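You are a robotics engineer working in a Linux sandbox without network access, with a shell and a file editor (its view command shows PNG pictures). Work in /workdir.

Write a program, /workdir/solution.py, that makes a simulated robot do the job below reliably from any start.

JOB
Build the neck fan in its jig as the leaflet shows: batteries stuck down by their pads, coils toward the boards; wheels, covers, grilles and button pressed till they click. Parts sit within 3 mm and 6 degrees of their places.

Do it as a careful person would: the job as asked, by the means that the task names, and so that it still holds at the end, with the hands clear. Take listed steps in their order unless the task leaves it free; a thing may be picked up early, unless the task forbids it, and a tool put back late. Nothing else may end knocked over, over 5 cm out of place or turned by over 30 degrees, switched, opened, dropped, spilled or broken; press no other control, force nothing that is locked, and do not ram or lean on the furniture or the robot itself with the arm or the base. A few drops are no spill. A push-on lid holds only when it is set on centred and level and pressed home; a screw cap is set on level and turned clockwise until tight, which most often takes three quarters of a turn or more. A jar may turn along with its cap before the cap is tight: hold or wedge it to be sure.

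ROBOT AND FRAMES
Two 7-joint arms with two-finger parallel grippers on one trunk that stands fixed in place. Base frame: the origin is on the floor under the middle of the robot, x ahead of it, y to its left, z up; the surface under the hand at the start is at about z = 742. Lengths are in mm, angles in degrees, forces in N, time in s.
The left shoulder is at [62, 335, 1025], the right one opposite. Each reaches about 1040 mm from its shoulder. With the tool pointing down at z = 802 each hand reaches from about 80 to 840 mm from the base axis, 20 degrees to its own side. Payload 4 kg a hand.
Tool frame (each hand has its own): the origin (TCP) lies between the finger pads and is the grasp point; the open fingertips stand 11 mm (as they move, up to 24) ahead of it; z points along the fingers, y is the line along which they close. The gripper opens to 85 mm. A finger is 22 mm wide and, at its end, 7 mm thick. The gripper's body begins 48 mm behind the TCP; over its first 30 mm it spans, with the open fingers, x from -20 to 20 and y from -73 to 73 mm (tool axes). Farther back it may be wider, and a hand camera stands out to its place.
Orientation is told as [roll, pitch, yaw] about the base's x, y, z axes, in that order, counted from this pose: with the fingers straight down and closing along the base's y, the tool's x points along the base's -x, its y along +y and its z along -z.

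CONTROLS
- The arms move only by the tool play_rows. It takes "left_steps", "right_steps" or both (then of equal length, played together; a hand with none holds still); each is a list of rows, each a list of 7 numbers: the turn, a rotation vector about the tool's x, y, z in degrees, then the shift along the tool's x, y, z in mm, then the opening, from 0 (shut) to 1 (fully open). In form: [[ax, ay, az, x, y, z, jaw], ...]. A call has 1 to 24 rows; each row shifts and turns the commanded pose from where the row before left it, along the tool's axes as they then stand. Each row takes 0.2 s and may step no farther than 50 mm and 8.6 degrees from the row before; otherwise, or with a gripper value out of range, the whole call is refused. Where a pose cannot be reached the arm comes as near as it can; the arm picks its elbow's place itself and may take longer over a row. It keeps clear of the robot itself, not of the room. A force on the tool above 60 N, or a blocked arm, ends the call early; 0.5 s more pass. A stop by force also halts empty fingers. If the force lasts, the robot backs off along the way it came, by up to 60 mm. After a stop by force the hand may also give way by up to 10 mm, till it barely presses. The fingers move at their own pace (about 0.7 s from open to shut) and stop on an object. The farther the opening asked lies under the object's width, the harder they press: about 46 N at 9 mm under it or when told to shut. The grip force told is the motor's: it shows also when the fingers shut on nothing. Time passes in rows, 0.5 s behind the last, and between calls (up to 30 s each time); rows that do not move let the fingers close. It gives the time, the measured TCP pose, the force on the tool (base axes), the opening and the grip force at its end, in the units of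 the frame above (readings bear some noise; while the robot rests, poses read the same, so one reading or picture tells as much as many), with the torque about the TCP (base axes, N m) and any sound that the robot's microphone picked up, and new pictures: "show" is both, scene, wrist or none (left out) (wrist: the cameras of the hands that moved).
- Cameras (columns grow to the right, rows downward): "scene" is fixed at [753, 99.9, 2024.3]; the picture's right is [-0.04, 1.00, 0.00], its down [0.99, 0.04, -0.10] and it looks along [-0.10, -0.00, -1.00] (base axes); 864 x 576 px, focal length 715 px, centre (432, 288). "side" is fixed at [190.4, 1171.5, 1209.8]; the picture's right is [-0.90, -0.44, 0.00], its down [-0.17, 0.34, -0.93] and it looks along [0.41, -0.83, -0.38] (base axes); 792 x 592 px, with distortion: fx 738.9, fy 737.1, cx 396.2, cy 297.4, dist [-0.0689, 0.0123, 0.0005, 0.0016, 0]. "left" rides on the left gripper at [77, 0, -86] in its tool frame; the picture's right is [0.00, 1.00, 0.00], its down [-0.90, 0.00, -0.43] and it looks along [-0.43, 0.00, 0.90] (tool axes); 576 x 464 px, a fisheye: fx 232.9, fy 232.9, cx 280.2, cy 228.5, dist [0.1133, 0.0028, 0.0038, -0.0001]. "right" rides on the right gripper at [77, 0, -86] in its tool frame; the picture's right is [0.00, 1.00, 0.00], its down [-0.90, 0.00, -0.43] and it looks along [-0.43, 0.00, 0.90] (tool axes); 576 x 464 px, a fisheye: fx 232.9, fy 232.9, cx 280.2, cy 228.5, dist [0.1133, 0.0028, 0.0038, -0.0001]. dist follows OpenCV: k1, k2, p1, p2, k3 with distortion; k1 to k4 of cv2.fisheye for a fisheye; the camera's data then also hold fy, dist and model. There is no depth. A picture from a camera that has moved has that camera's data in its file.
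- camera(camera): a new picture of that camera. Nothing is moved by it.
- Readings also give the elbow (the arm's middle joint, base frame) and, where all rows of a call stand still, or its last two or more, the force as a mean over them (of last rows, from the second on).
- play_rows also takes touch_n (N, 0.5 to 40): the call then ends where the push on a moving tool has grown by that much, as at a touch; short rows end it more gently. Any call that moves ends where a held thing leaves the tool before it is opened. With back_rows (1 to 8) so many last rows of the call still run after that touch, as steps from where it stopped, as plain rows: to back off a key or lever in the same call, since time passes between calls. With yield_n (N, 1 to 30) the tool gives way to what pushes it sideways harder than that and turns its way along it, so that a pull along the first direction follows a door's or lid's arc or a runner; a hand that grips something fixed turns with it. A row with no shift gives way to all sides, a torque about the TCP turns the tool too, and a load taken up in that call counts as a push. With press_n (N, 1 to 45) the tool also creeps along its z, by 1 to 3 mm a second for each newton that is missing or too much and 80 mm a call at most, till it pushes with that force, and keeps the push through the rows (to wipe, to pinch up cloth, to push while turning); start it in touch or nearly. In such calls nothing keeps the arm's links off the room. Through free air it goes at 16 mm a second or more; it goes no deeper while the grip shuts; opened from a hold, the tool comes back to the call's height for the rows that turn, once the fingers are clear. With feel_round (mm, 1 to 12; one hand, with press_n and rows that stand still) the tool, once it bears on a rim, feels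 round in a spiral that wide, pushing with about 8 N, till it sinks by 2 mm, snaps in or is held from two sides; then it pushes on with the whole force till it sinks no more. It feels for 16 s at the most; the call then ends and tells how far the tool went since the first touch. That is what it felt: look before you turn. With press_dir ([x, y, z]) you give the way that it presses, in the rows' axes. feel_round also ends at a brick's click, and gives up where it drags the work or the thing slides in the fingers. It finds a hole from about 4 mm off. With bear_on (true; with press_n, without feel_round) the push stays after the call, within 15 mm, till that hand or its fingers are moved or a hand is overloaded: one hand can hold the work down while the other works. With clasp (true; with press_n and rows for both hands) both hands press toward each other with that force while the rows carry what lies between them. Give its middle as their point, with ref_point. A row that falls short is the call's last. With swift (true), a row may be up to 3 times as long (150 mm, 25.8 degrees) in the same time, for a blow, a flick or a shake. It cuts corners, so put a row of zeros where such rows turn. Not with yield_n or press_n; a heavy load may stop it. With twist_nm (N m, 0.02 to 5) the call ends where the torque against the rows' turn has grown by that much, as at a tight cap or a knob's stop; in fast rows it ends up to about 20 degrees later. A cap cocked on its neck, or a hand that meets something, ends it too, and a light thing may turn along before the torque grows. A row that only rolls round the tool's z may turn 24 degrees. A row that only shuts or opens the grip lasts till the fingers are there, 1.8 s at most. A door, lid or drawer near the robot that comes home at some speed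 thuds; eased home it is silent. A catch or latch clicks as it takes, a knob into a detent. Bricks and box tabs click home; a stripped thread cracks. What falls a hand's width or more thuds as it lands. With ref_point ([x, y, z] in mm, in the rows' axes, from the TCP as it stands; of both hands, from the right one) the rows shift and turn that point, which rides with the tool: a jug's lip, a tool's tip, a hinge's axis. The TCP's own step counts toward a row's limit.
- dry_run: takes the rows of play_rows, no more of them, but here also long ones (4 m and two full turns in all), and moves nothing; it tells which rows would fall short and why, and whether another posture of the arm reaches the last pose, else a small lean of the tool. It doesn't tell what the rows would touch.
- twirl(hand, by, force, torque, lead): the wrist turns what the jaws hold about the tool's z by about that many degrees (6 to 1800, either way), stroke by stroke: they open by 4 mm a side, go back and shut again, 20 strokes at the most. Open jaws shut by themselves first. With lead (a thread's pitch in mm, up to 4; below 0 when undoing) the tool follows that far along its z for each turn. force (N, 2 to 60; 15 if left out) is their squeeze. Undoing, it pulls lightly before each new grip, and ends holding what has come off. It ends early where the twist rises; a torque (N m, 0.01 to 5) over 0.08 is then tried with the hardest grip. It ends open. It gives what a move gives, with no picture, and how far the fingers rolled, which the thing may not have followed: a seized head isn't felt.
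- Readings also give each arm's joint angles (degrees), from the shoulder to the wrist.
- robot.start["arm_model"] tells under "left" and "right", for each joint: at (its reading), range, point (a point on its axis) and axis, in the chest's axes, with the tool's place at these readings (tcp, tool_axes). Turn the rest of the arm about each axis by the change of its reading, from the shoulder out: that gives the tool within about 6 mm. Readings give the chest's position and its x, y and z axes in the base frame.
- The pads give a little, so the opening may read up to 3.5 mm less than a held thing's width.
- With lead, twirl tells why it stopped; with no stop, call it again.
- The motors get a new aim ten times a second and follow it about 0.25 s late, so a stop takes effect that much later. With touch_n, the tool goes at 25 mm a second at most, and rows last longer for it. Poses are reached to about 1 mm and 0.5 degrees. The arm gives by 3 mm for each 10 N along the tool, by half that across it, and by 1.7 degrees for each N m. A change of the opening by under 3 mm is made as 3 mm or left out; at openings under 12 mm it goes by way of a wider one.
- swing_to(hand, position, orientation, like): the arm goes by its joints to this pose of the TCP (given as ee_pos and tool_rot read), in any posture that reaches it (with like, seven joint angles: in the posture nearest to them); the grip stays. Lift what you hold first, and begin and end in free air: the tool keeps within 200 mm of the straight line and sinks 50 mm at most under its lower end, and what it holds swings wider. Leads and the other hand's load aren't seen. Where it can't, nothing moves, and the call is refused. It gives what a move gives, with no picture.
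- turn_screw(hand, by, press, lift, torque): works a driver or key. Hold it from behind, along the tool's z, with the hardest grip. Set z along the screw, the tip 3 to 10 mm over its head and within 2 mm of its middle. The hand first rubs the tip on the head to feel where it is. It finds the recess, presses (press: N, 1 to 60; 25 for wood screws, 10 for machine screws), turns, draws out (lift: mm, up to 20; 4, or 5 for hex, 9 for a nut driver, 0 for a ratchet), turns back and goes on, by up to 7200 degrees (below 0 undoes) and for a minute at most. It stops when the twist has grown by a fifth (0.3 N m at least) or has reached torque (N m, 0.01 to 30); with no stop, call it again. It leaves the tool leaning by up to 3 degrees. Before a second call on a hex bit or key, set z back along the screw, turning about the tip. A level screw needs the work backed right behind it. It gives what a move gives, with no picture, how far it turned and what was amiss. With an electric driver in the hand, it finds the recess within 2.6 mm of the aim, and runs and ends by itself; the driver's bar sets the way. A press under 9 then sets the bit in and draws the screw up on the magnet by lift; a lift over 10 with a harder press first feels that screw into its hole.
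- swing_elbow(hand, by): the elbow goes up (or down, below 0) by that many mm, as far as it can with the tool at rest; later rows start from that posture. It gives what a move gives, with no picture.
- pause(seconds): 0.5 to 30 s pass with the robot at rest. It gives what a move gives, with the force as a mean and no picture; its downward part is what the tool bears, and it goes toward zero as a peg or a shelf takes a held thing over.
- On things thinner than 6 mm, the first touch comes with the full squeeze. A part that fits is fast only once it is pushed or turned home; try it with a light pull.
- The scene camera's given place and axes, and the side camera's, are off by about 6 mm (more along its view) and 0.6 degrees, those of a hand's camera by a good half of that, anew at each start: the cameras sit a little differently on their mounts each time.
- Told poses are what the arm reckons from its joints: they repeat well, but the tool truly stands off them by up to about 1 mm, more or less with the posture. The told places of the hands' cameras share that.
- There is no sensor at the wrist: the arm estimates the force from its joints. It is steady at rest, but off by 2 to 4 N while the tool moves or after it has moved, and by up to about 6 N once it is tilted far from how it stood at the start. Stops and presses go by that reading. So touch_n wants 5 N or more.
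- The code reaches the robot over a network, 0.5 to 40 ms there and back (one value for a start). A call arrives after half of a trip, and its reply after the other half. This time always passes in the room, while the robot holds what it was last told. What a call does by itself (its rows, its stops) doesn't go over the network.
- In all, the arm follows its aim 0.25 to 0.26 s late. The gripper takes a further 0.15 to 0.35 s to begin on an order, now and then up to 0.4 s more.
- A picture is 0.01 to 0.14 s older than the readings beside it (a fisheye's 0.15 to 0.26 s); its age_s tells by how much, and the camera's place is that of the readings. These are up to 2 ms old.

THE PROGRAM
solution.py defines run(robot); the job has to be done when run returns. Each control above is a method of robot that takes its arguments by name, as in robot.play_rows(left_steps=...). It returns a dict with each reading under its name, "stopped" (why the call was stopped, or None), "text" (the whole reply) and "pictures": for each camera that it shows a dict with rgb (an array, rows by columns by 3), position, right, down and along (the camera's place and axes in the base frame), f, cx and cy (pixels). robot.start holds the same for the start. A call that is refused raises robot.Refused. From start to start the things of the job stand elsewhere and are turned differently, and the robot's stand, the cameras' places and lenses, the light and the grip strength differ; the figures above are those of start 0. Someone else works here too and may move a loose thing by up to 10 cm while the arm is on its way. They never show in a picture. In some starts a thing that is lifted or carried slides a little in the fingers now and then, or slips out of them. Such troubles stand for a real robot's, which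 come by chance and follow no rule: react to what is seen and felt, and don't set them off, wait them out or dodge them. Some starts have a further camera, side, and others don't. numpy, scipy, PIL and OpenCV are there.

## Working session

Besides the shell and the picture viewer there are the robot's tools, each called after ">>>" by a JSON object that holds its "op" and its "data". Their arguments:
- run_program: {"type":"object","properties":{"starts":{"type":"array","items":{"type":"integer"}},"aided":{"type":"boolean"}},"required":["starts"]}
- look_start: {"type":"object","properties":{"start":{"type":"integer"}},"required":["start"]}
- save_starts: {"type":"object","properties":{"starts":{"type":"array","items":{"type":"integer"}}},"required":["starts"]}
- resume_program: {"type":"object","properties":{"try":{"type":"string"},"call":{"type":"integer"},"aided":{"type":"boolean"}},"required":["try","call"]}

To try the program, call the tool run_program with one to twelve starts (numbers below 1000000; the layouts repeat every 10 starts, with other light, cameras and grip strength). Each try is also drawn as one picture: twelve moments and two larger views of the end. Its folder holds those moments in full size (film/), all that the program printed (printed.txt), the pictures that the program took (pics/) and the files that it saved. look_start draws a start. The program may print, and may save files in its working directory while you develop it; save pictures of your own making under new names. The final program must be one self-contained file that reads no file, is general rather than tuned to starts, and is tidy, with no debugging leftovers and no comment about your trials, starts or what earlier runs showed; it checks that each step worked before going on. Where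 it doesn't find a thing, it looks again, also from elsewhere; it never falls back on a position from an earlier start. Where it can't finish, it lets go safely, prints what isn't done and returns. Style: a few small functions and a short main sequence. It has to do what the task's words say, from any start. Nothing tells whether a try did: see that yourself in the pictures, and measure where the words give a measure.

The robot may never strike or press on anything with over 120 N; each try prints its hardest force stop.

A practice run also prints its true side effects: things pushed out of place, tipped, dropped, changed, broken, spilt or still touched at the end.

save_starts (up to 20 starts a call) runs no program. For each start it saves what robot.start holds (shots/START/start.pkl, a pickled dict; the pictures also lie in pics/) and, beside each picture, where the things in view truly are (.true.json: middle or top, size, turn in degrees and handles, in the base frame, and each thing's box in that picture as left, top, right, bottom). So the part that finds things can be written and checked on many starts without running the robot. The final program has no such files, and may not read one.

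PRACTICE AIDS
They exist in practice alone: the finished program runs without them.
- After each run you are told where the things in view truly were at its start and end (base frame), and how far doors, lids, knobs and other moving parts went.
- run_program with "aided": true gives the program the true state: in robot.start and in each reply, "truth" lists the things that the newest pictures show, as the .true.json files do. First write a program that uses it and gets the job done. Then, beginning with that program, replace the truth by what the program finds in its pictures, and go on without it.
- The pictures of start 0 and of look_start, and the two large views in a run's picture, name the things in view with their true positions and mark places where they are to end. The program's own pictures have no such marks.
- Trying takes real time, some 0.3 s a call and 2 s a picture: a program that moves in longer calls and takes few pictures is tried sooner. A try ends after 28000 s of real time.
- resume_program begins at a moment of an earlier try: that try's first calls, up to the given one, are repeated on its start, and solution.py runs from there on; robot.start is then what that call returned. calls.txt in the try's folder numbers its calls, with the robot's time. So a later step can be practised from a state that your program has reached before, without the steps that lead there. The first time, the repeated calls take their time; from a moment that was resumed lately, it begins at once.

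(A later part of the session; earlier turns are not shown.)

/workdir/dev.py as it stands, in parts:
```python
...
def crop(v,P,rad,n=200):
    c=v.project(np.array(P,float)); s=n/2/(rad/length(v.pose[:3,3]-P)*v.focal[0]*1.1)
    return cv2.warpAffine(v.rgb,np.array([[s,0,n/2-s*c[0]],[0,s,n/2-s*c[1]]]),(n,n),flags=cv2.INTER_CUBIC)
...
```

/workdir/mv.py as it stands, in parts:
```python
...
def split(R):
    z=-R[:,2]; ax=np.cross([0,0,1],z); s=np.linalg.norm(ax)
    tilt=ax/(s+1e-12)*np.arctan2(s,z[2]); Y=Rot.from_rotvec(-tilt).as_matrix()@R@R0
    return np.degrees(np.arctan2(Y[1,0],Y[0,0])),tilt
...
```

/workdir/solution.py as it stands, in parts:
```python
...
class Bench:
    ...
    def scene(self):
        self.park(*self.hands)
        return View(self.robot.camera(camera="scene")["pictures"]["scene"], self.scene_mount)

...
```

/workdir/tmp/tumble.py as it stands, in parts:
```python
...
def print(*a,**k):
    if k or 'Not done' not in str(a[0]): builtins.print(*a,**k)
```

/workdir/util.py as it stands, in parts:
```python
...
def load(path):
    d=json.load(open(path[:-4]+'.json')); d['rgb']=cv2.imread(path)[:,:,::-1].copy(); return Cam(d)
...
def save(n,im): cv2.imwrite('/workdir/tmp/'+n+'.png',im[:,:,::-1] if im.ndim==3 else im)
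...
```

>>> {"op": "run_program", "data": {"starts": [90,91,92,93,94,95,96,97,98,99], "aided": false}}

```text
start 90: the program ran to its end; ended at 1973 s after 1173 calls; force stops 0; side effects: none; picture: runs/051_start90/film.png
truly, at the start (base frame, mm): left bare shell middle [642.0, 320.0, 759.0], turned -84.0 degrees; blower motor middle [472.0, 174.0, 755.0], turned 168.0 degrees; window plate middle [697.0, 605.0, 753.0], turned -142.0 degrees; padded battery middle [870.0, -160.0, 758.0], turned 140.0 degrees; charging board middle [853.0, 471.0, 753.0], turned -64.0 degrees; right bare shell middle [710.0, -54.0, 759.0], turned -84.0 degrees; blower motor middle [744.0, -303.0, 755.0], turned 34.0 degrees; window plate middle [596.0, -311.0, 753.0], turned 4.0 degrees; padded battery middle [707.0, -377.0, 758.0], turned 131.0 degrees; control board middle [735.0, -243.0, 753.0], turned -55.0 degrees; neck band middle [575.0, 408.0, 754.0], turned -163.0 degrees; blower wheel middle [594.0, 691.0, 755.0], turned -60.0 degrees; left shell cover middle [352.0, 285.0, 756.0], turned -170.0 degrees; blue intake grille middle [712.0, 412.0, 753.0], turned -76.0 degrees; blower wheel middle [958.0, -305.0, 755.0], turned 148.0 degrees; right shell cover middle [699.0, -154.0, 757.0], turned -89.0 degrees
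truly, at the end (base frame, mm): left bare shell middle [648.0, 200.0, 771.0], turned -84.0 degrees; blower motor middle [578.0, 198.0, 769.0], turned -171.0 degrees; window plate middle [578.0, 198.0, 785.0], turned -173.0 degrees; padded battery middle [646.0, 205.0, 772.0], turned 6.0 degrees; charging board middle [702.0, 209.0, 775.0], turned -84.0 degrees; right bare shell middle [664.0, 62.0, 771.0], turned -84.0 degrees; blower motor middle [595.0, 50.0, 769.0], turned 40.0 degrees; window plate middle [595.0, 50.0, 785.0], turned 6.0 degrees; padded battery middle [662.0, 57.0, 772.0], turned 6.0 degrees; control board middle [718.0, 65.0, 775.0], turned -84.0 degrees; neck band middle [758.0, 142.0, 772.0], turned -83.0 degrees; blower wheel middle [578.0, 198.0, 772.0], turned -84.0 degrees; left shell cover middle [648.0, 200.0, 786.0], turned -84.0 degrees; blue intake grille middle [579.0, 198.0, 795.0], turned -26.0 degrees; blower wheel middle [595.0, 50.0, 772.0], turned 169.0 degrees; right shell cover middle [664.0, 62.0, 788.0], turned -84.0 degrees
left grille: the fingers did not get hold of it
left grille: the fingers did not get hold of it
The neck fan is built.

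start 91: the program ran to its end; ended at 1883 s after 1135 calls; force stops 0; side effects: none; picture: runs/051_start91/film.png
truly, at the start (base frame, mm): left bare shell middle [418.0, 155.0, 743.0], turned -158.0 degrees; blower motor middle [579.0, 688.0, 739.0], turned -60.0 degrees; window plate middle [677.0, 533.0, 737.0], turned -22.0 degrees; padded battery middle [760.0, -316.0, 742.0], turned -157.0 degrees; charging board middle [658.0, 428.0, 737.0], turned -59.0 degrees; right bare shell middle [615.0, 27.0, 743.0], turned -89.0 degrees; blower motor middle [423.0, 14.0, 739.0], turned 44.0 degrees; window plate middle [809.0, -296.0, 737.0], turned 10.0 degrees; padded battery middle [500.0, -133.0, 742.0], turned -85.0 degrees; control board middle [681.0, -251.0, 737.0], turned -76.0 degrees; neck band middle [808.0, 689.0, 738.0], turned -9.0 degrees; blower wheel middle [526.0, 468.0, 738.0], turned -76.0 degrees; left shell cover middle [408.0, 411.0, 739.0], turned 20.0 degrees; blue intake grille middle [577.0, 627.0, 736.0], turned 14.0 degrees; blower wheel middle [600.0, -181.0, 738.0], turned 53.0 degrees; right shell cover middle [649.0, -66.0, 741.0], turned -85.0 degrees
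truly, at the end (base frame, mm): left bare shell middle [615.0, 279.0, 755.0], turned -88.0 degrees; blower motor middle [545.0, 282.0, 753.0], turned -88.0 degrees; window plate middle [545.0, 282.0, 768.0], turned -87.0 degrees; padded battery middle [612.0, 285.0, 756.0], turned 2.0 degrees; charging board middle [670.0, 284.0, 759.0], turned -88.0 degrees; right bare shell middle [621.0, 142.0, 755.0], turned -88.0 degrees; blower motor middle [551.0, 134.0, 753.0], turned 90.0 degrees; window plate middle [552.0, 134.0, 768.0], turned 3.0 degrees; padded battery middle [619.0, 136.0, 756.0], turned 2.0 degrees; control board middle [675.0, 140.0, 759.0], turned -88.0 degrees; neck band middle [720.0, 214.0, 756.0], turned -88.0 degrees; blower wheel middle [545.0, 282.0, 756.0], turned -89.0 degrees; left shell cover middle [615.0, 279.0, 770.0], turned -87.0 degrees; blue intake grille middle [546.0, 281.0, 779.0], turned 4.0 degrees; blower wheel middle [551.0, 134.0, 756.0], turned 35.0 degrees; right shell cover middle [621.0, 142.0, 771.0], turned -89.0 degrees
left grille: it slipped out of the fingers
The neck fan is built.

start 92: the program ran to its end; ended at 1844 s after 1111 calls; force stops 0; side effects: none; picture: runs/051_start92/film.png
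truly, at the start (base frame, mm): left bare shell middle [651.0, 231.0, 742.0], turned -91.0 degrees; blower motor middle [380.0, 192.0, 737.0], turned 41.0 degrees; window plate middle [514.0, 421.0, 735.0], turned -79.0 degrees; padded battery middle [783.0, -432.0, 740.0], turned 64.0 degrees; charging board middle [812.0, 367.0, 735.0], turned 115.0 degrees; right bare shell middle [405.0, 48.0, 742.0], turned -166.0 degrees; blower motor middle [628.0, -125.0, 737.0], turned -77.0 degrees; window plate middle [716.0, -142.0, 735.0], turned 160.0 degrees; padded battery middle [628.0, -384.0, 740.0], turned 78.0 degrees; control board middle [874.0, -197.0, 735.0], turned -147.0 degrees; neck band middle [801.0, 494.0, 737.0], turned -87.0 degrees; blower wheel middle [890.0, 331.0, 737.0], turned 62.0 degrees; left shell cover middle [663.0, 335.0, 738.0], turned -86.0 degrees; blue intake grille middle [587.0, 442.0, 735.0], turned -15.0 degrees; blower wheel middle [462.0, -340.0, 737.0], turned 139.0 degrees; right shell cover middle [434.0, -206.0, 740.0], turned 116.0 degrees
truly, at the end (base frame, mm): left bare shell middle [621.0, 117.0, 754.0], turned -93.0 degrees; blower motor middle [552.0, 127.0, 751.0], turned -21.0 degrees; window plate middle [552.0, 127.0, 767.0], turned -93.0 degrees; padded battery middle [611.0, -27.0, 754.0], turned -3.0 degrees; charging board middle [676.0, 117.0, 757.0], turned -93.0 degrees; right bare shell middle [613.0, -21.0, 754.0], turned -93.0 degrees; blower motor middle [544.0, -24.0, 751.0], turned -94.0 degrees; window plate middle [544.0, -24.0, 767.0], turned 176.0 degrees; padded battery middle [620.0, 123.0, 754.0], turned -3.0 degrees; control board middle [667.0, -27.0, 757.0], turned -89.0 degrees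; neck band middle [719.0, 43.0, 755.0], turned -93.0 degrees; blower wheel middle [552.0, 127.0, 755.0], turned 13.0 degrees; left shell cover middle [621.0, 117.0, 768.0], turned -93.0 degrees; blue intake grille middle [552.0, 127.0, 777.0], turned -33.0 degrees; blower wheel middle [544.0, -24.0, 755.0], turned 138.0 degrees; right shell cover middle [613.0, -21.0, 770.0], turned -93.0 degrees
right shell: it is no longer where it was
The neck fan is built.

start 93: the program ran to its end; ended at 1888 s after 1159 calls; force stops 0; side effects: none; picture: runs/051_start93/film.png
truly, at the start (base frame, mm): left bare shell middle [476.0, 27.0, 761.0], turned -171.0 degrees; blower motor middle [627.0, 367.0, 756.0], turned 133.0 degrees; window plate middle [522.0, 430.0, 754.0], turned 82.0 degrees; padded battery middle [668.0, -307.0, 759.0], turned 59.0 degrees; charging board middle [655.0, 103.0, 754.0], turned -35.0 degrees; right bare shell middle [388.0, -191.0, 761.0], turned 0.0 degrees; blower motor middle [606.0, -471.0, 756.0], turned -168.0 degrees; window plate middle [695.0, -529.0, 754.0], turned -178.0 degrees; padded battery middle [738.0, -215.0, 765.0], turned 91.0 degrees; control board middle [731.0, -315.0, 754.0], turned 169.0 degrees; neck band middle [717.0, 252.0, 756.0], turned -174.0 degrees; blower wheel middle [690.0, 471.0, 756.0], turned 141.0 degrees; left shell cover middle [481.0, 257.0, 757.0], turned -102.0 degrees; blue intake grille middle [932.0, 283.0, 754.0], turned 26.0 degrees; blower wheel middle [815.0, -329.0, 756.0], turned -97.0 degrees; right shell cover middle [391.0, -434.0, 759.0], turned -30.0 degrees
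truly, at the end (base frame, mm): left bare shell middle [634.0, 0.0, 773.0], turned -87.0 degrees; blower motor middle [564.0, 3.0, 770.0], turned 137.0 degrees; window plate middle [564.0, 2.0, 786.0], turned 4.0 degrees; padded battery middle [640.0, -145.0, 773.0], turned 3.0 degrees; charging board middle [688.0, 6.0, 776.0], turned -88.0 degrees; right bare shell middle [641.0, -139.0, 773.0], turned -87.0 degrees; blower motor middle [573.0, -148.0, 770.0], turned -149.0 degrees; window plate middle [572.0, -149.0, 786.0], turned -177.0 degrees; padded battery middle [632.0, 6.0, 773.0], turned 3.0 degrees; control board middle [696.0, -139.0, 776.0], turned -86.0 degrees; neck band middle [739.0, -64.0, 774.0], turned -87.0 degrees; blower wheel middle [564.0, 3.0, 774.0], turned 129.0 degrees; left shell cover middle [634.0, 0.0, 787.0], turned -87.0 degrees; blue intake grille middle [564.0, 2.0, 796.0], turned -31.0 degrees; blower wheel middle [573.0, -148.0, 774.0], turned -153.0 degrees; right shell cover middle [641.0, -139.0, 789.0], turned -87.0 degrees
left window plate: it is no longer where it was
left window plate: it slid in the fingers
left window plate: it slipped out of the fingers
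left grille: it slipped out of the fingers
The neck fan is built.

start 94: the program ran to its end; ended at 1651 s after 1016 calls; force stops 0; side effects: none; picture: runs/051_start94/film.png
truly, at the start (base frame, mm): left bare shell middle [693.0, 178.0, 747.0], turned -105.0 degrees; blower motor middle [718.0, 533.0, 743.0], turned 18.0 degrees; window plate middle [498.0, 222.0, 741.0], turned -76.0 degrees; padded battery middle [549.0, -388.0, 745.0], turned 94.0 degrees; charging board middle [849.0, 156.0, 741.0], turned -44.0 degrees; right bare shell middle [447.0, -157.0, 747.0], turned -42.0 degrees; blower motor middle [612.0, -443.0, 743.0], turned 6.0 degrees; window plate middle [630.0, -333.0, 741.0], turned -86.0 degrees; padded battery middle [701.0, -329.0, 745.0], turned -101.0 degrees; control board middle [659.0, -402.0, 741.0], turned -71.0 degrees; neck band middle [844.0, 429.0, 742.0], turned -46.0 degrees; blower wheel middle [371.0, 201.0, 742.0], turned 24.0 degrees; left shell cover middle [752.0, 292.0, 743.0], turned -97.0 degrees; blue intake grille middle [642.0, 422.0, 740.0], turned -158.0 degrees; blower wheel middle [517.0, -494.0, 742.0], turned 31.0 degrees; right shell cover middle [695.0, -200.0, 745.0], turned 62.0 degrees
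truly, at the end (base frame, mm): left bare shell middle [656.0, 52.0, 759.0], turned -93.0 degrees; blower motor middle [587.0, 62.0, 757.0], turned 1.0 degrees; window plate middle [587.0, 62.0, 772.0], turned -93.0 degrees; padded battery middle [645.0, -93.0, 759.0], turned -4.0 degrees; charging board middle [711.0, 52.0, 763.0], turned -93.0 degrees; right bare shell middle [648.0, -87.0, 759.0], turned -93.0 degrees; blower motor middle [578.0, -89.0, 757.0], turned 18.0 degrees; window plate middle [578.0, -89.0, 772.0], turned -93.0 degrees; padded battery middle [653.0, 58.0, 759.0], turned -3.0 degrees; control board middle [703.0, -93.0, 763.0], turned -93.0 degrees; neck band middle [754.0, -23.0, 760.0], turned -93.0 degrees; blower wheel middle [587.0, 62.0, 760.0], turned -39.0 degrees; left shell cover middle [656.0, 52.0, 773.0], turned -93.0 degrees; blue intake grille middle [587.0, 62.0, 782.0], turned -176.0 degrees; blower wheel middle [578.0, -89.0, 760.0], turned 40.0 degrees; right shell cover middle [648.0, -87.0, 775.0], turned -93.0 degrees
left cover: it is no longer where it was
The neck fan is built.

start 95: the program ran to its end; ended at 2005 s after 1183 calls; force stops 0; side effects: none; picture: runs/051_start95/film.png
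truly, at the start (base frame, mm): left bare shell middle [393.0, 328.0, 745.0], turned 94.0 degrees; blower motor middle [660.0, 410.0, 741.0], turned -39.0 degrees; window plate middle [813.0, 596.0, 739.0], turned -64.0 degrees; padded battery middle [442.0, -212.0, 744.0], turned -149.0 degrees; charging board middle [324.0, 549.0, 739.0], turned -62.0 degrees; right bare shell middle [590.0, -28.0, 745.0], turned -90.0 degrees; blower motor middle [489.0, -223.0, 741.0], turned -57.0 degrees; window plate middle [299.0, -28.0, 739.0], turned -62.0 degrees; padded battery middle [726.0, -63.0, 744.0], turned 101.0 degrees; control board middle [690.0, -301.0, 739.0], turned -54.0 degrees; neck band middle [797.0, 408.0, 740.0], turned -41.0 degrees; blower wheel middle [512.0, 677.0, 740.0], turned 132.0 degrees; left shell cover middle [466.0, 467.0, 742.0], turned 106.0 degrees; blue intake grille middle [735.0, 540.0, 739.0], turned 156.0 degrees; blower wheel middle [620.0, -198.0, 740.0], turned -91.0 degrees; right shell cover middle [590.0, -116.0, 743.0], turned -90.0 degrees
truly, at the end (base frame, mm): left bare shell middle [583.0, 231.0, 757.0], turned -90.0 degrees; blower motor middle [513.0, 237.0, 755.0], turned -54.0 degrees; window plate middle [513.0, 236.0, 770.0], turned -180.0 degrees; padded battery middle [581.0, 85.0, 758.0], turned 0.0 degrees; charging board middle [638.0, 234.0, 761.0], turned -90.0 degrees; right bare shell middle [583.0, 91.0, 757.0], turned -90.0 degrees; blower motor middle [513.0, 85.0, 755.0], turned -41.0 degrees; window plate middle [513.0, 85.0, 770.0], turned 1.0 degrees; padded battery middle [580.0, 236.0, 758.0], turned 0.0 degrees; control board middle [637.0, 89.0, 761.0], turned -90.0 degrees; neck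 band middle [685.0, 162.0, 758.0], turned -90.0 degrees; blower wheel middle [513.0, 237.0, 758.0], turned 87.0 degrees; left shell cover middle [583.0, 231.0, 772.0], turned -89.0 degrees; blue intake grille middle [513.0, 236.0, 781.0], turned 141.0 degrees; blower wheel middle [513.0, 85.0, 758.0], turned -108.0 degrees; right shell cover middle [583.0, 91.0, 773.0], turned -89.0 degrees
The neck fan is built.

start 96: the program ran to its end; ended at 1870 s after 1134 calls; force stops 0; side effects: none; picture: runs/051_start96/film.png
truly, at the start (base frame, mm): left bare shell middle [377.0, 143.0, 755.0], turned -173.0 degrees; blower motor middle [607.0, 438.0, 751.0], turned -70.0 degrees; window plate middle [495.0, 473.0, 749.0], turned -122.0 degrees; padded battery middle [577.0, -294.0, 754.0], turned -53.0 degrees; charging board middle [616.0, 625.0, 749.0], turned 22.0 degrees; right bare shell middle [618.0, 8.0, 755.0], turned -94.0 degrees; blower motor middle [748.0, -39.0, 751.0], turned -152.0 degrees; window plate middle [584.0, -187.0, 749.0], turned -174.0 degrees; padded battery middle [695.0, -341.0, 754.0], turned -39.0 degrees; control board middle [662.0, -167.0, 749.0], turned -150.0 degrees; neck band middle [870.0, 635.0, 750.0], turned -24.0 degrees; blower wheel middle [514.0, 688.0, 750.0], turned -16.0 degrees; left shell cover middle [389.0, 585.0, 751.0], turned -75.0 degrees; blue intake grille middle [758.0, 562.0, 748.0], turned -173.0 degrees; blower wheel middle [557.0, -116.0, 750.0], turned -164.0 degrees; right shell cover middle [396.0, -126.0, 753.0], turned -38.0 degrees
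truly, at the end (base frame, mm): left bare shell middle [609.0, 266.0, 767.0], turned -89.0 degrees; blower motor middle [540.0, 270.0, 765.0], turned -84.0 degrees; window plate middle [540.0, 271.0, 780.0], turned -178.0 degrees; padded battery middle [607.0, 272.0, 768.0], turned 1.0 degrees; charging board middle [663.0, 271.0, 771.0], turned -88.0 degrees; right bare shell middle [612.0, 127.0, 767.0], turned -89.0 degrees; window plate middle [542.0, 120.0, 780.0], turned -179.0 degrees; padded battery middle [609.0, 122.0, 768.0], turned 2.0 degrees; control board middle [667.0, 126.0, 771.0], turned -89.0 degrees; neck band middle [712.0, 199.0, 768.0], turned -88.0 degrees; blower wheel middle [540.0, 270.0, 768.0], turned -61.0 degrees; left shell cover middle [609.0, 266.0, 782.0], turned -89.0 degrees; blue intake grille middle [539.0, 270.0, 791.0], turned 173.0 degrees; blower wheel middle [542.0, 121.0, 768.0], turned -116.0 degrees; right shell cover middle [612.0, 127.0, 783.0], turned -89.0 degrees; red intake grille middle [543.0, 120.0, 791.0], turned -104.0 degrees
right grille: the fingers did not get hold of it
The neck fan is built.

start 97: the program ran to its end; ended at 1899 s after 1148 calls; force stops 0; side effects: none; picture: runs/051_start97/film.png
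truly, at the start (base frame, mm): left bare shell middle [560.0, 189.0, 755.0], turned 100.0 degrees; blower motor middle [493.0, 486.0, 751.0], turned -47.0 degrees; window plate middle [641.0, 476.0, 749.0], turned 3.0 degrees; padded battery middle [466.0, -243.0, 754.0], turned -165.0 degrees; charging board middle [523.0, 422.0, 749.0], turned 10.0 degrees; right bare shell middle [499.0, -471.0, 755.0], turned -143.0 degrees; blower motor middle [825.0, -302.0, 751.0], turned 23.0 degrees; window plate middle [565.0, -323.0, 749.0], turned -100.0 degrees; padded battery middle [806.0, -484.0, 754.0], turned 108.0 degrees; control board middle [688.0, -434.0, 749.0], turned 110.0 degrees; neck band middle [905.0, 474.0, 750.0], turned -133.0 degrees; blower wheel middle [728.0, 276.0, 751.0], turned 109.0 degrees; left shell cover middle [580.0, 324.0, 752.0], turned -69.0 degrees; blue intake grille middle [765.0, 422.0, 749.0], turned -68.0 degrees; blower wheel middle [419.0, 48.0, 751.0], turned 110.0 degrees; right shell cover middle [702.0, -204.0, 753.0], turned 157.0 degrees
truly, at the end (base frame, mm): left bare shell middle [620.0, 85.0, 767.0], turned -89.0 degrees; blower motor middle [550.0, 90.0, 765.0], turned -61.0 degrees; window plate middle [550.0, 90.0, 781.0], turned 1.0 degrees; padded battery middle [619.0, 92.0, 768.0], turned 1.0 degrees; charging board middle [676.0, 89.0, 771.0], turned -89.0 degrees; right bare shell middle [623.0, -54.0, 767.0], turned -89.0 degrees; blower motor middle [554.0, -62.0, 765.0], turned -35.0 degrees; window plate middle [553.0, -61.0, 781.0], turned -89.0 degrees; padded battery middle [621.0, -60.0, 768.0], turned 1.0 degrees; control board middle [677.0, -57.0, 771.0], turned -88.0 degrees; neck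 band middle [724.0, 18.0, 768.0], turned -89.0 degrees; blower wheel middle [550.0, 90.0, 768.0], turned 108.0 degrees; left shell cover middle [620.0, 85.0, 782.0], turned -89.0 degrees; blue intake grille middle [551.0, 90.0, 791.0], turned -111.0 degrees; blower wheel middle [554.0, -62.0, 768.0], turned 68.0 degrees; right shell cover middle [623.0, -54.0, 784.0], turned -89.0 degrees
left grille: the fingers did not get hold of it
The neck fan is built.

start 98: the program ran to its end; ended at 2002 s after 1194 calls; force stops 0; side effects: none; picture: runs/051_start98/film.png
truly, at the start (base frame, mm): left bare shell middle [412.0, 214.0, 756.0], turned 167.0 degrees; blower motor middle [540.0, 548.0, 752.0], turned -108.0 degrees; window plate middle [838.0, 455.0, 750.0], turned 57.0 degrees; padded battery middle [605.0, 112.0, 767.0], turned -92.0 degrees; charging board middle [657.0, 359.0, 750.0], turned 48.0 degrees; right bare shell middle [537.0, -120.0, 756.0], turned -77.0 degrees; blower motor middle [548.0, -281.0, 752.0], turned 165.0 degrees; window plate middle [963.0, -139.0, 750.0], turned -104.0 degrees; padded battery middle [835.0, -305.0, 755.0], turned 165.0 degrees; control board middle [646.0, -242.0, 750.0], turned 158.0 degrees; neck band middle [695.0, 626.0, 751.0], turned -135.0 degrees; blower wheel middle [439.0, 523.0, 752.0], turned -60.0 degrees; left shell cover middle [596.0, 448.0, 753.0], turned -78.0 degrees; blue intake grille middle [754.0, 417.0, 750.0], turned 45.0 degrees; blower wheel middle [537.0, -356.0, 752.0], turned 25.0 degrees; right shell cover middle [769.0, -142.0, 754.0], turned 101.0 degrees
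truly, at the end (base frame, mm): left bare shell middle [619.0, 211.0, 768.0], turned -84.0 degrees; blower motor middle [550.0, 210.0, 766.0], turned -132.0 degrees; window plate middle [550.0, 210.0, 782.0], turned 95.0 degrees; padded battery middle [616.0, 217.0, 769.0], turned 6.0 degrees; charging board middle [673.0, 220.0, 772.0], turned -82.0 degrees; right bare shell middle [633.0, 73.0, 768.0], turned -84.0 degrees; blower motor middle [564.0, 60.0, 766.0], turned 170.0 degrees; window plate middle [564.0, 60.0, 782.0], turned -84.0 degrees; padded battery middle [631.0, 67.0, 769.0], turned 6.0 degrees; control board middle [687.0, 76.0, 772.0], turned -80.0 degrees; neck band middle [728.0, 152.0, 769.0], turned -84.0 degrees; blower wheel middle [550.0, 210.0, 769.0], turned -84.0 degrees; left shell cover middle [619.0, 211.0, 783.0], turned -84.0 degrees; blue intake grille middle [549.0, 210.0, 792.0], turned 51.0 degrees; blower wheel middle [564.0, 60.0, 769.0], turned 32.0 degrees; right shell cover middle [633.0, 73.0, 785.0], turned -84.0 degrees
right window plate: it slipped out of the fingers
left board: it slipped out of the fingers
left cover: it slipped out of the fingers
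The neck fan is built.

start 99: the program ran to its end; ended at 1906 s after 1159 calls; force stops 0; side effects: none; picture: runs/051_start99/film.png
truly, at the start (base frame, mm): left bare shell middle [668.0, 287.0, 753.0], turned -89.0 degrees; blower motor middle [528.0, 406.0, 748.0], turned 20.0 degrees; window plate middle [633.0, 518.0, 746.0], turned -173.0 degrees; padded battery middle [540.0, -274.0, 751.0], turned 135.0 degrees; charging board middle [527.0, 278.0, 746.0], turned 153.0 degrees; right bare shell middle [741.0, -61.0, 753.0], turned -85.0 degrees; blower motor middle [557.0, -81.0, 748.0], turned 151.0 degrees; window plate middle [560.0, -397.0, 746.0], turned -30.0 degrees; padded battery middle [765.0, -366.0, 751.0], turned -107.0 degrees; control board middle [699.0, -327.0, 746.0], turned -131.0 degrees; neck band middle [830.0, 543.0, 748.0], turned 152.0 degrees; blower wheel middle [705.0, 593.0, 748.0], turned 6.0 degrees; left shell cover middle [713.0, 396.0, 749.0], turned -92.0 degrees; blue intake grille middle [477.0, 523.0, 746.0], turned -18.0 degrees; blower wheel middle [487.0, 32.0, 748.0], turned 85.0 degrees; right shell cover middle [683.0, -170.0, 751.0], turned -93.0 degrees
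truly, at the end (base frame, mm): left bare shell middle [641.0, 173.0, 765.0], turned -85.0 degrees; blower motor middle [571.0, 173.0, 762.0], turned 11.0 degrees; window plate middle [572.0, 173.0, 778.0], turned -175.0 degrees; padded battery middle [639.0, 179.0, 765.0], turned 6.0 degrees; charging board middle [696.0, 181.0, 768.0], turned -84.0 degrees; right bare shell middle [654.0, 35.0, 765.0], turned -85.0 degrees; blower motor middle [585.0, 23.0, 762.0], turned 127.0 degrees; window plate middle [586.0, 23.0, 778.0], turned 5.0 degrees; padded battery middle [653.0, 30.0, 765.0], turned 5.0 degrees; control board middle [708.0, 37.0, 768.0], turned -85.0 degrees; neck band middle [750.0, 113.0, 766.0], turned -85.0 degrees; blower wheel middle [571.0, 173.0, 765.0], turned 0.0 degrees; left shell cover middle [641.0, 173.0, 779.0], turned -85.0 degrees; blue intake grille middle [572.0, 172.0, 788.0], turned -43.0 degrees; blower wheel middle [585.0, 23.0, 765.0], turned 117.0 degrees; right shell cover middle [654.0, 35.0, 781.0], turned -84.0 degrees
The neck fan is built.
```

```bash
cd /workdir && ls runs/051_start90 runs/051_start90/film; head -5 runs/051_start90/calls.txt | cut -c1-400; for d in runs/051_*; do echo $d $(grep -ciE "click|snap" $d/calls.txt) thud $(grep -ci thud $d/calls.txt) pics $(ls $d/pics | wc -l); done; md5sum solution.py
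```

```text
runs/051_start90:
calls.txt
film
film.png
pics
printed.txt
solution.py

runs/051_start90/film:
00_0s.png
01_67s.png
02_186s.png
03_329s.png
04_537s.png
05_703s.png
06_966s.png
07_1242s.png
08_1429s.png
09_1540s.png
10_1751s.png
11_1973s.png
1 8.4 s swing_to
2 16.3 s swing_to
3 16.4 s camera
4 21.7 s play_rows
5 22.7 s pause
runs/051_start90 0 thud 0 pics 522
runs/051_start91 0 thud 0 pics 510
runs/051_start92 0 thud 0 pics 490
runs/051_start93 0 thud 0 pics 502
runs/051_start94 0 thud 0 pics 454
runs/051_start95 0 thud 0 pics 522
runs/051_start96 0 thud 0 pics 504
runs/051_start97 0 thud 0 pics 502
runs/051_start98 0 thud 0 pics 524
runs/051_start99 0 thud 0 pics 512
c833c145a1432bf21196e9ecfa9d0f94  solution.py
```

View /workdir/runs/051_start98/film.png

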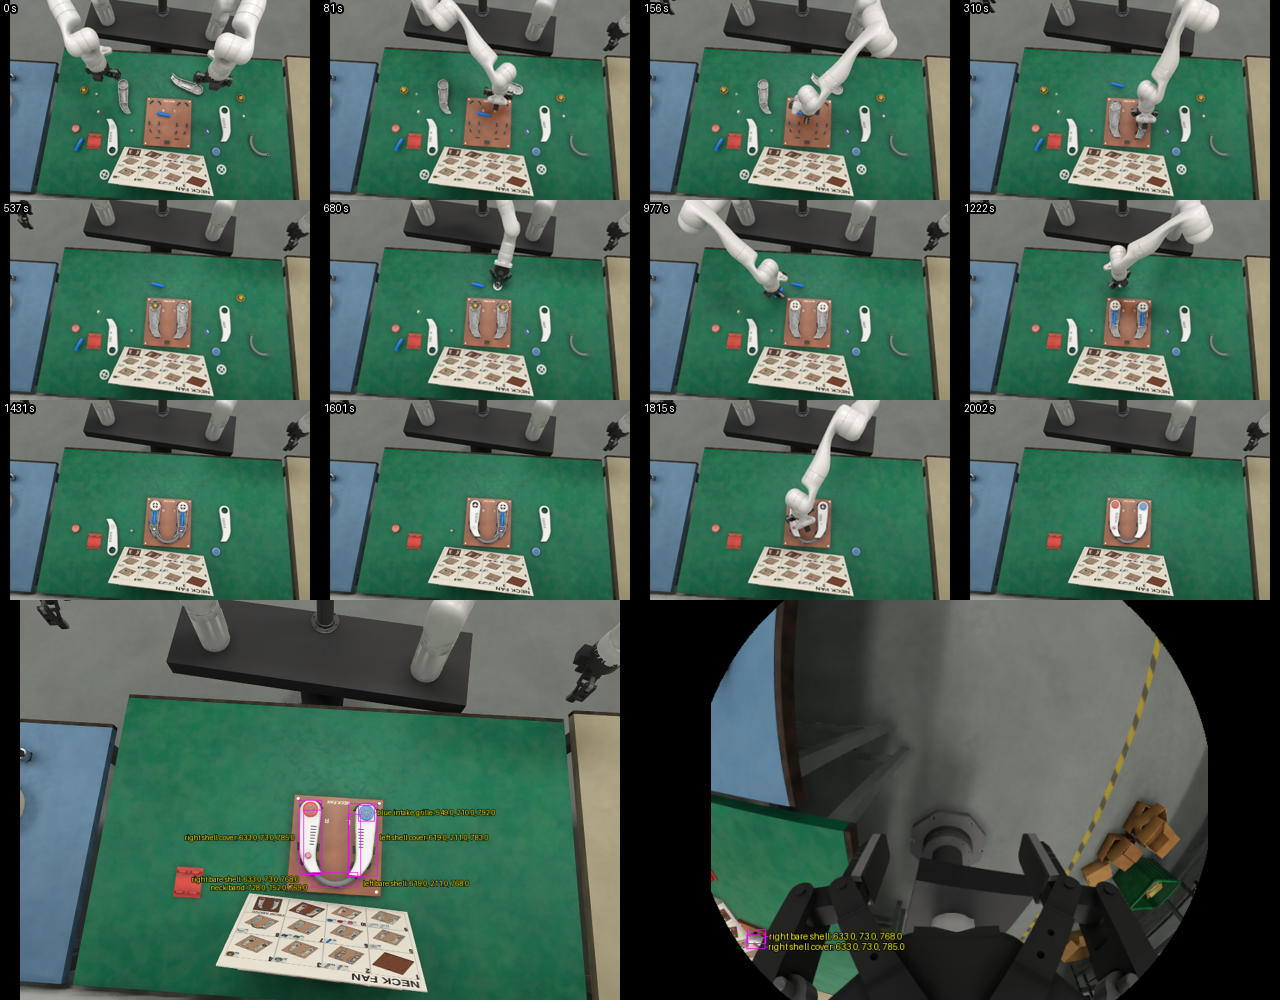

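```bash
cd /workdir && cat > chk051.py <<'EOF'
import numpy as np, json, glob
from PIL import Image, ImageDraw
# per start: Lshell, Lplate, Lbatt, Lboard, Rshell, Rplate, Rbatt, Rboard, band, Lcover, Rcover, Lwheel, Rwheel, blue
D={
90:[(648,200,771,-84),(578,198,785,-173),(646,205,772,6),(702,209,775,-84),(664,62,771,-84),(595,50,785,6),(662,57,772,6),(718,65,775,-84),(758,142,772,-83),(648,200,786,-84),(664,62,788,-84),(578,198,772,0),(595,50,772,0),(579,198,795,0)],
91:[(615,279,755,-88),(545,282,768,-87),(612,285,756,2),(670,284,759,-88),(621,142,755,-88),(552,134,768,3),(619,136,756,2),(675,140,759,-88),(720,214,756,-88),(615,279,770,-87),(621,142,771,-89),(545,282,756,0),(551,134,756,0),(546,281,779,0)],
92:[(621,117,754,-93),(552,127,767,-93),(620,123,754,-3),(676,117,757,-93),(613,-21,754,-93),(544,-24,767,176),(611,-27,754,-3),(667,-27,757,-89),(719,43,755,-93),(621,117,768,-93),(613,-21,770,-93),(552,127,755,0),(544,-24,755,0),(552,127,777,0)],
93:[(634,0,773,-87),(564,2,786,4),(632,6,773,3),(688,6,776,-88),(641,-139,773,-87),(572,-149,786,-177),(640,-145,773,3),(696,-139,776,-86),(739,-64,774,-87),(634,0,787,-87),(641,-139,789,-87),(564,3,774,0),(573,-148,774,0),(564,2,796,0)],
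94:[(656,52,759,-93),(587,62,772,-93),(653,58,759,-3),(711,52,763,-93),(648,-87,759,-93),(578,-89,772,-93),(645,-93,759,-4),(703,-93,763,-93),(754,-23,760,-93),(656,52,773,-93),(648,-87,775,-93),(587,62,760,0),(578,-89,760,0),(587,62,782,0)],
95:[(583,231,757,-90),(513,236,770,-180),(580,236,758,0),(638,234,761,-90),(583,91,757,-90),(513,85,770,1),(581,85,758,0),(637,89,761,-90),(685,162,758,-90),(583,231,772,-89),(583,91,773,-89),(513,237,758,0),(513,85,758,0),(513,236,781,0)],
96:[(609,266,767,-89),(540,271,780,-178),(607,272,768,1),(663,271,771,-88),(612,127,767,-89),(542,120,780,-179),(609,122,768,2),(667,126,771,-89),(712,199,768,-88),(609,266,782,-89),(612,127,783,-89),(540,270,768,0),(542,121,768,0),(539,270,791,0)],
97:[(620,85,767,-89),(550,90,781,1),(619,92,768,1),(676,89,771,-89),(623,-54,767,-89),(553,-61,781,-89),(621,-60,768,1),(677,-57,771,-88),(724,18,768,-89),(620,85,782,-89),(623,-54,784,-89),(550,90,768,0),(554,-62,768,0),(551,90,791,0)],
98:[(619,211,768,-84),(550,210,782,95),(616,217,769,6),(673,220,772,-82),(633,73,768,-84),(564,60,782,-84),(631,67,769,6),(687,76,772,-80),(728,152,769,-84),(619,211,783,-84),(633,73,785,-84),(550,210,769,0),(564,60,769,0),(549,210,792,0)],
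99:[(641,173,765,-85),(572,173,778,-175),(639,179,765,6),(696,181,768,-84),(654,35,765,-85),(586,23,778,5),(653,30,765,5),(708,37,768,-85),(750,113,766,-85),(641,173,779,-85),(654,35,781,-84),(571,173,765,0),(585,23,765,0),(572,172,788,0)]}
names='Lshell Lplate Lbatt Lboard Rshell Rplate Rbatt Rboard band Lcover Rcover Lwheel Rwheel blue'.split()
P=[];A=[]
for s,v in D.items():
    v=np.array(v,float); o=(v[0,:3]+v[4,:3])/2; d=v[0,:2]-v[4,:2]; yaw=np.radians((v[0,3]+v[4,3])/2+90)
    R=np.array([[np.cos(yaw),np.sin(yaw),0],[-np.sin(yaw),np.cos(yaw),0],[0,0,1]])
    P.append((v[:,:3]-o)@R.T)
    a=v[:,3]-v[0,3]
    a[[2,6]]-=90; a[[1,5]]=(a[[1,5]]+45)%90-45; a[11:]=0
    A.append(a)
P=np.array(P);A=np.array(A); E=np.linalg.norm(P-np.median(P,0),axis=2)
print(dict(zip(names,np.median(P,0).round(1).tolist())))
for s,e,a in zip(D,E,A): print(s,'worst mm %.1f %s'%(e.max(),names[e.argmax()]),' worst deg %.0f %s'%(abs(a).max(),names[abs(a).argmax()]))
sheet=Image.new('RGB',(5*360,2*360))
for i,(s,v) in enumerate(D.items()):
    fs=sorted(glob.glob(f'runs/051_start{s}/pics/*scene.json'))
    c=json.load(open(fs[-1])); p=(np.array(v[0][:3])+v[4][:3])/2+[10,0,10]-np.array(c['position'])
    z=p@c['along']; u=c['cx']+c['f']*(p@c['right'])/z; w=c['cy']+c['f']*(p@c['down'])/z
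    im=Image.open(sorted(glob.glob(f'runs/051_start{s}/film/*.png'))[-1]).convert('RGB'); k=im.width/864
    t=im.crop([int(k*x) for x in (u-80,w-80,u+80,w+80)]).resize((360,360),Image.LANCZOS); ImageDraw.Draw(t).text((4,4),str(s),fill='yellow')
    sheet.paste(t,(i%5*360,i//5*360))
sheet.save('ends051.png')
EOF
python3 chk051.py; grep -nE -i "click|snap|sound" solution.py; sed -n '/^def press/,/^def /p' solution.py | head -60; sed -n '/^def run/,$p' solution.py
```

```text
{'Lshell': [-0.1, 69.5, 0.0], 'Lplate': [-69.4, 75.4, 13.0], 'Lbatt': [-2.1, 75.5, 1.0], 'Lboard': [54.9, 72.6, 4.0], 'Rshell': [0.1, -69.5, 0.0], 'Rplate': [-69.7, -75.3, 13.0], 'Rbatt': [-1.9, -75.2, 1.0], 'Rboard': [54.5, -72.2, 4.0], 'band': [102.1, 0.2, 1.0], 'Lcover': [-0.1, 69.5, 15.0], 'Rcover': [0.1, -69.5, 16.0], 'Lwheel': [-69.8, 75.5, 1.0], 'Rwheel': [-69.5, -75.2, 1.0], 'blue': [-69.5, 75.1, 24.0]}
90 worst mm 1.6 Lplate  worst deg 1 Lplate
91 worst mm 2.2 blue  worst deg 1 Lplate
92 worst mm 1.6 Lbatt  worst deg 4 Rboard
93 worst mm 1.2 Lbatt  worst deg 1 Lplate
94 worst mm 1.6 Rbatt  worst deg 1 Rbatt
95 worst mm 1.0 Rwheel  worst deg 1 Rplate
96 worst mm 1.5 Lboard  worst deg 1 Lplate
97 worst mm 1.5 Lbatt  worst deg 1 Rboard
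98 worst mm 1.4 Lplate  worst deg 4 Rboard
99 worst mm 1.7 Rbatt  worst deg 1 Lbatt
513:    clicks: bool = False
547:             presses=((0, 0),), clicks=True)
560:             entry=5, stop=1, presses=((70, 0), (30, 0), (145, 9)), clicks=True)
563:              presses=((0, 0),), clicks=True, base="cover")
566:              entry=4, stop=1.3, marks=grille_marks(RED), symmetry=ROUND, pitch=8, presses=((0, 0),), clicks=True,
594:    def __init__(self, robot, name, sounds):
595:        self.robot, self.name, self.sounds, self.reading = robot, name, sounds, robot.start
665:            self.sounds.append(self.reading.get("heard") or "")
752:        self.robot, self.sounds = robot, []
753:        self.hands = [Hand(robot, name, self.sounds) for name in ("left", "right")]
765:    def clicked(self):
766:        return any("snap" in sound or "click" in sound for sound in self.sounds)
1352:    """Presses the part home with shut fingers; tells whether it clicked, if it is one that clicks."""
1360:            missing = idle + (0, 0, 52 if part.clicks else 32) - hand.read("ft_force")
1361:            if bench.clicked or missing[2] < 3:
1366:        if bench.clicked:
1368:    return not part.clicks
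1374:    bench.sounds.clear()
1384:                if part is BUTTON and not pressed:  # it looks the same upside down, but then does not click
def press(bench, hand, part, pose):
    """Presses the part home with shut fingers; tells whether it clicked, if it is one that clicks."""
    for x, y in part.presses:
        point = apply(pose, (x, y, part.height))
        top = hand.pointing(point, wrap(yaw_of(hand.jig) - hand.bearing(point)))
        bench.send(hand, raised(top, 14), jaw=0)
        idle = hand.read("ft_force")
        hand.touches(raised(top, -6))
        for _ in range(16):
            missing = idle + (0, 0, 52 if part.clicks else 32) - hand.read("ft_force")
            if bench.clicked or missing[2] < 3:
                break
            hand.move(frame(np.clip(-missing / (6, 6, 2), -4, 4)) @ hand.aim, step=2)
        hand.robot.pause(seconds=2)
        hand.go(raised(top, 20), step=10)
        if bench.clicked:
            return True
    return not part.clicks


def build_in(bench, part):
def run(robot):
    bench = Bench(robot)
    try:
        if not succeeds(survey, bench):
            raise Lost("the jig was not found")
        succeeds(clear_batteries, bench)
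        for part in PARTS:
            build_in(bench, part)
    except (Trouble, Lost, robot.Refused) as trouble:
        print(f"Stopped: {trouble}.")
    with suppress(Trouble, robot.Refused):
        let_go(bench)
        bench.park(*bench.hands)
    missing = [part.title for part in PARTS if part not in bench.built]
    print("Not done: " + ", ".join(missing) if missing else "The neck fan is built.")
```

View /workdir/ends051.png

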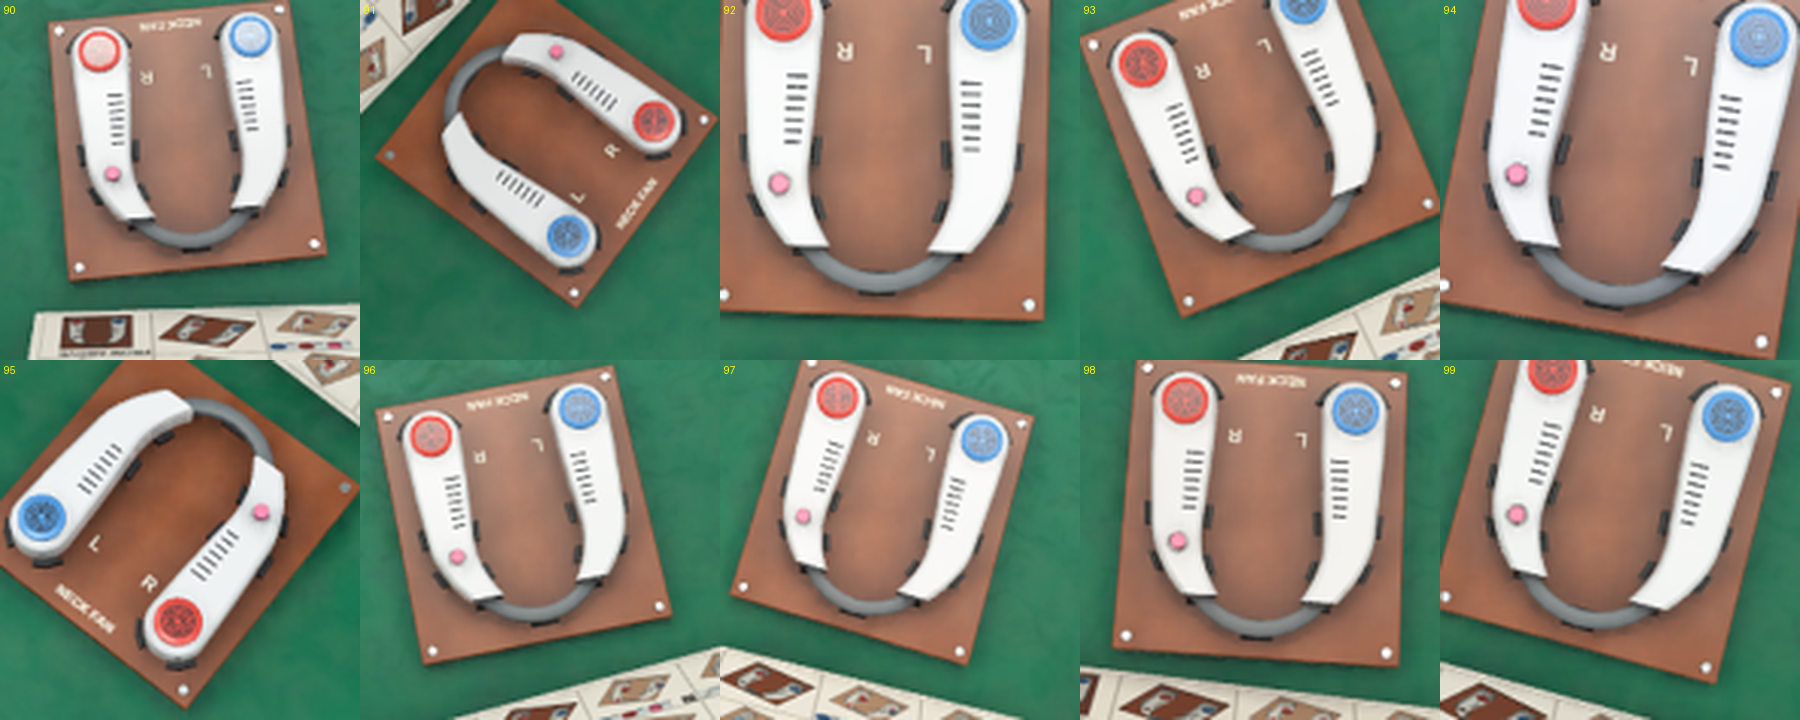

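```bash
cd /workdir && sed -n '/^def build_in/,/^def run/p' solution.py; cmp solution.py runs/051_start90/solution.py && echo same; cat runs/051_*/printed.txt | sed 's/.*: //' | sort | uniq -c
```

```text
def build_in(bench, part):
    """Finds the part, sets it in and presses it, till pictures show it home."""
    hints, pressed = [], not part.presses
    bench.sounds.clear()
    for _ in range(40):
        try:
            sighting = find(bench, part, hints)
            hints = [sighting.pose]
            if not in_seat(bench, part, sighting, pressed):
                pressed = not part.presses
                hints = [carry(bench, part, sighting)]
            elif not pressed:
                pressed = press(bench, sighting.hand, part, sighting.pose)
                if part is BUTTON and not pressed:  # it looks the same upside down, but then does not click
                    hints = [sighting.pose @ BUTTON_OVER]
            else:
                bench.built[part] = inverse(sighting.hand.jig) @ sighting.pose
                return
        except Trouble as trouble:
            print(f"{part.title}: {trouble}")
            let_go(bench)
    raise Lost(f"the {part.title} could not be built in")


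def clear_batteries(bench):
    """Moves any battery that lies on the jig or against another thing to the bare mat."""
    for guess in spots_of(bench, BATTERY, bench.scene())[:2]:
        sighting = inspect(bench, bench.nearest_hand(guess[:3, 3]), BATTERY, guess)
        if sighting:
            near = np.abs(apply(inverse(sighting.pose), obstacles(bench, BATTERY, sighting)))
            if np.sum((near[:, 0] < 46) & (near[:, 1] < 21)) > 10:
                carry(bench, BATTERY, sighting, to_seat=False)


def succeeds(step, bench):
    """Tries a step up to three times; tells whether it worked."""
    for _ in range(3):
        try:
            step(bench)
            return True
        except Trouble as trouble:
            print(trouble)
            let_go(bench)
            bench.park(*bench.hands)
    return False


def run(robot):
same
     10 The neck fan is built.
      3 it is no longer where it was
      1 it slid in the fingers
      6 it slipped out of the fingers
      4 the fingers did not get hold of it
```

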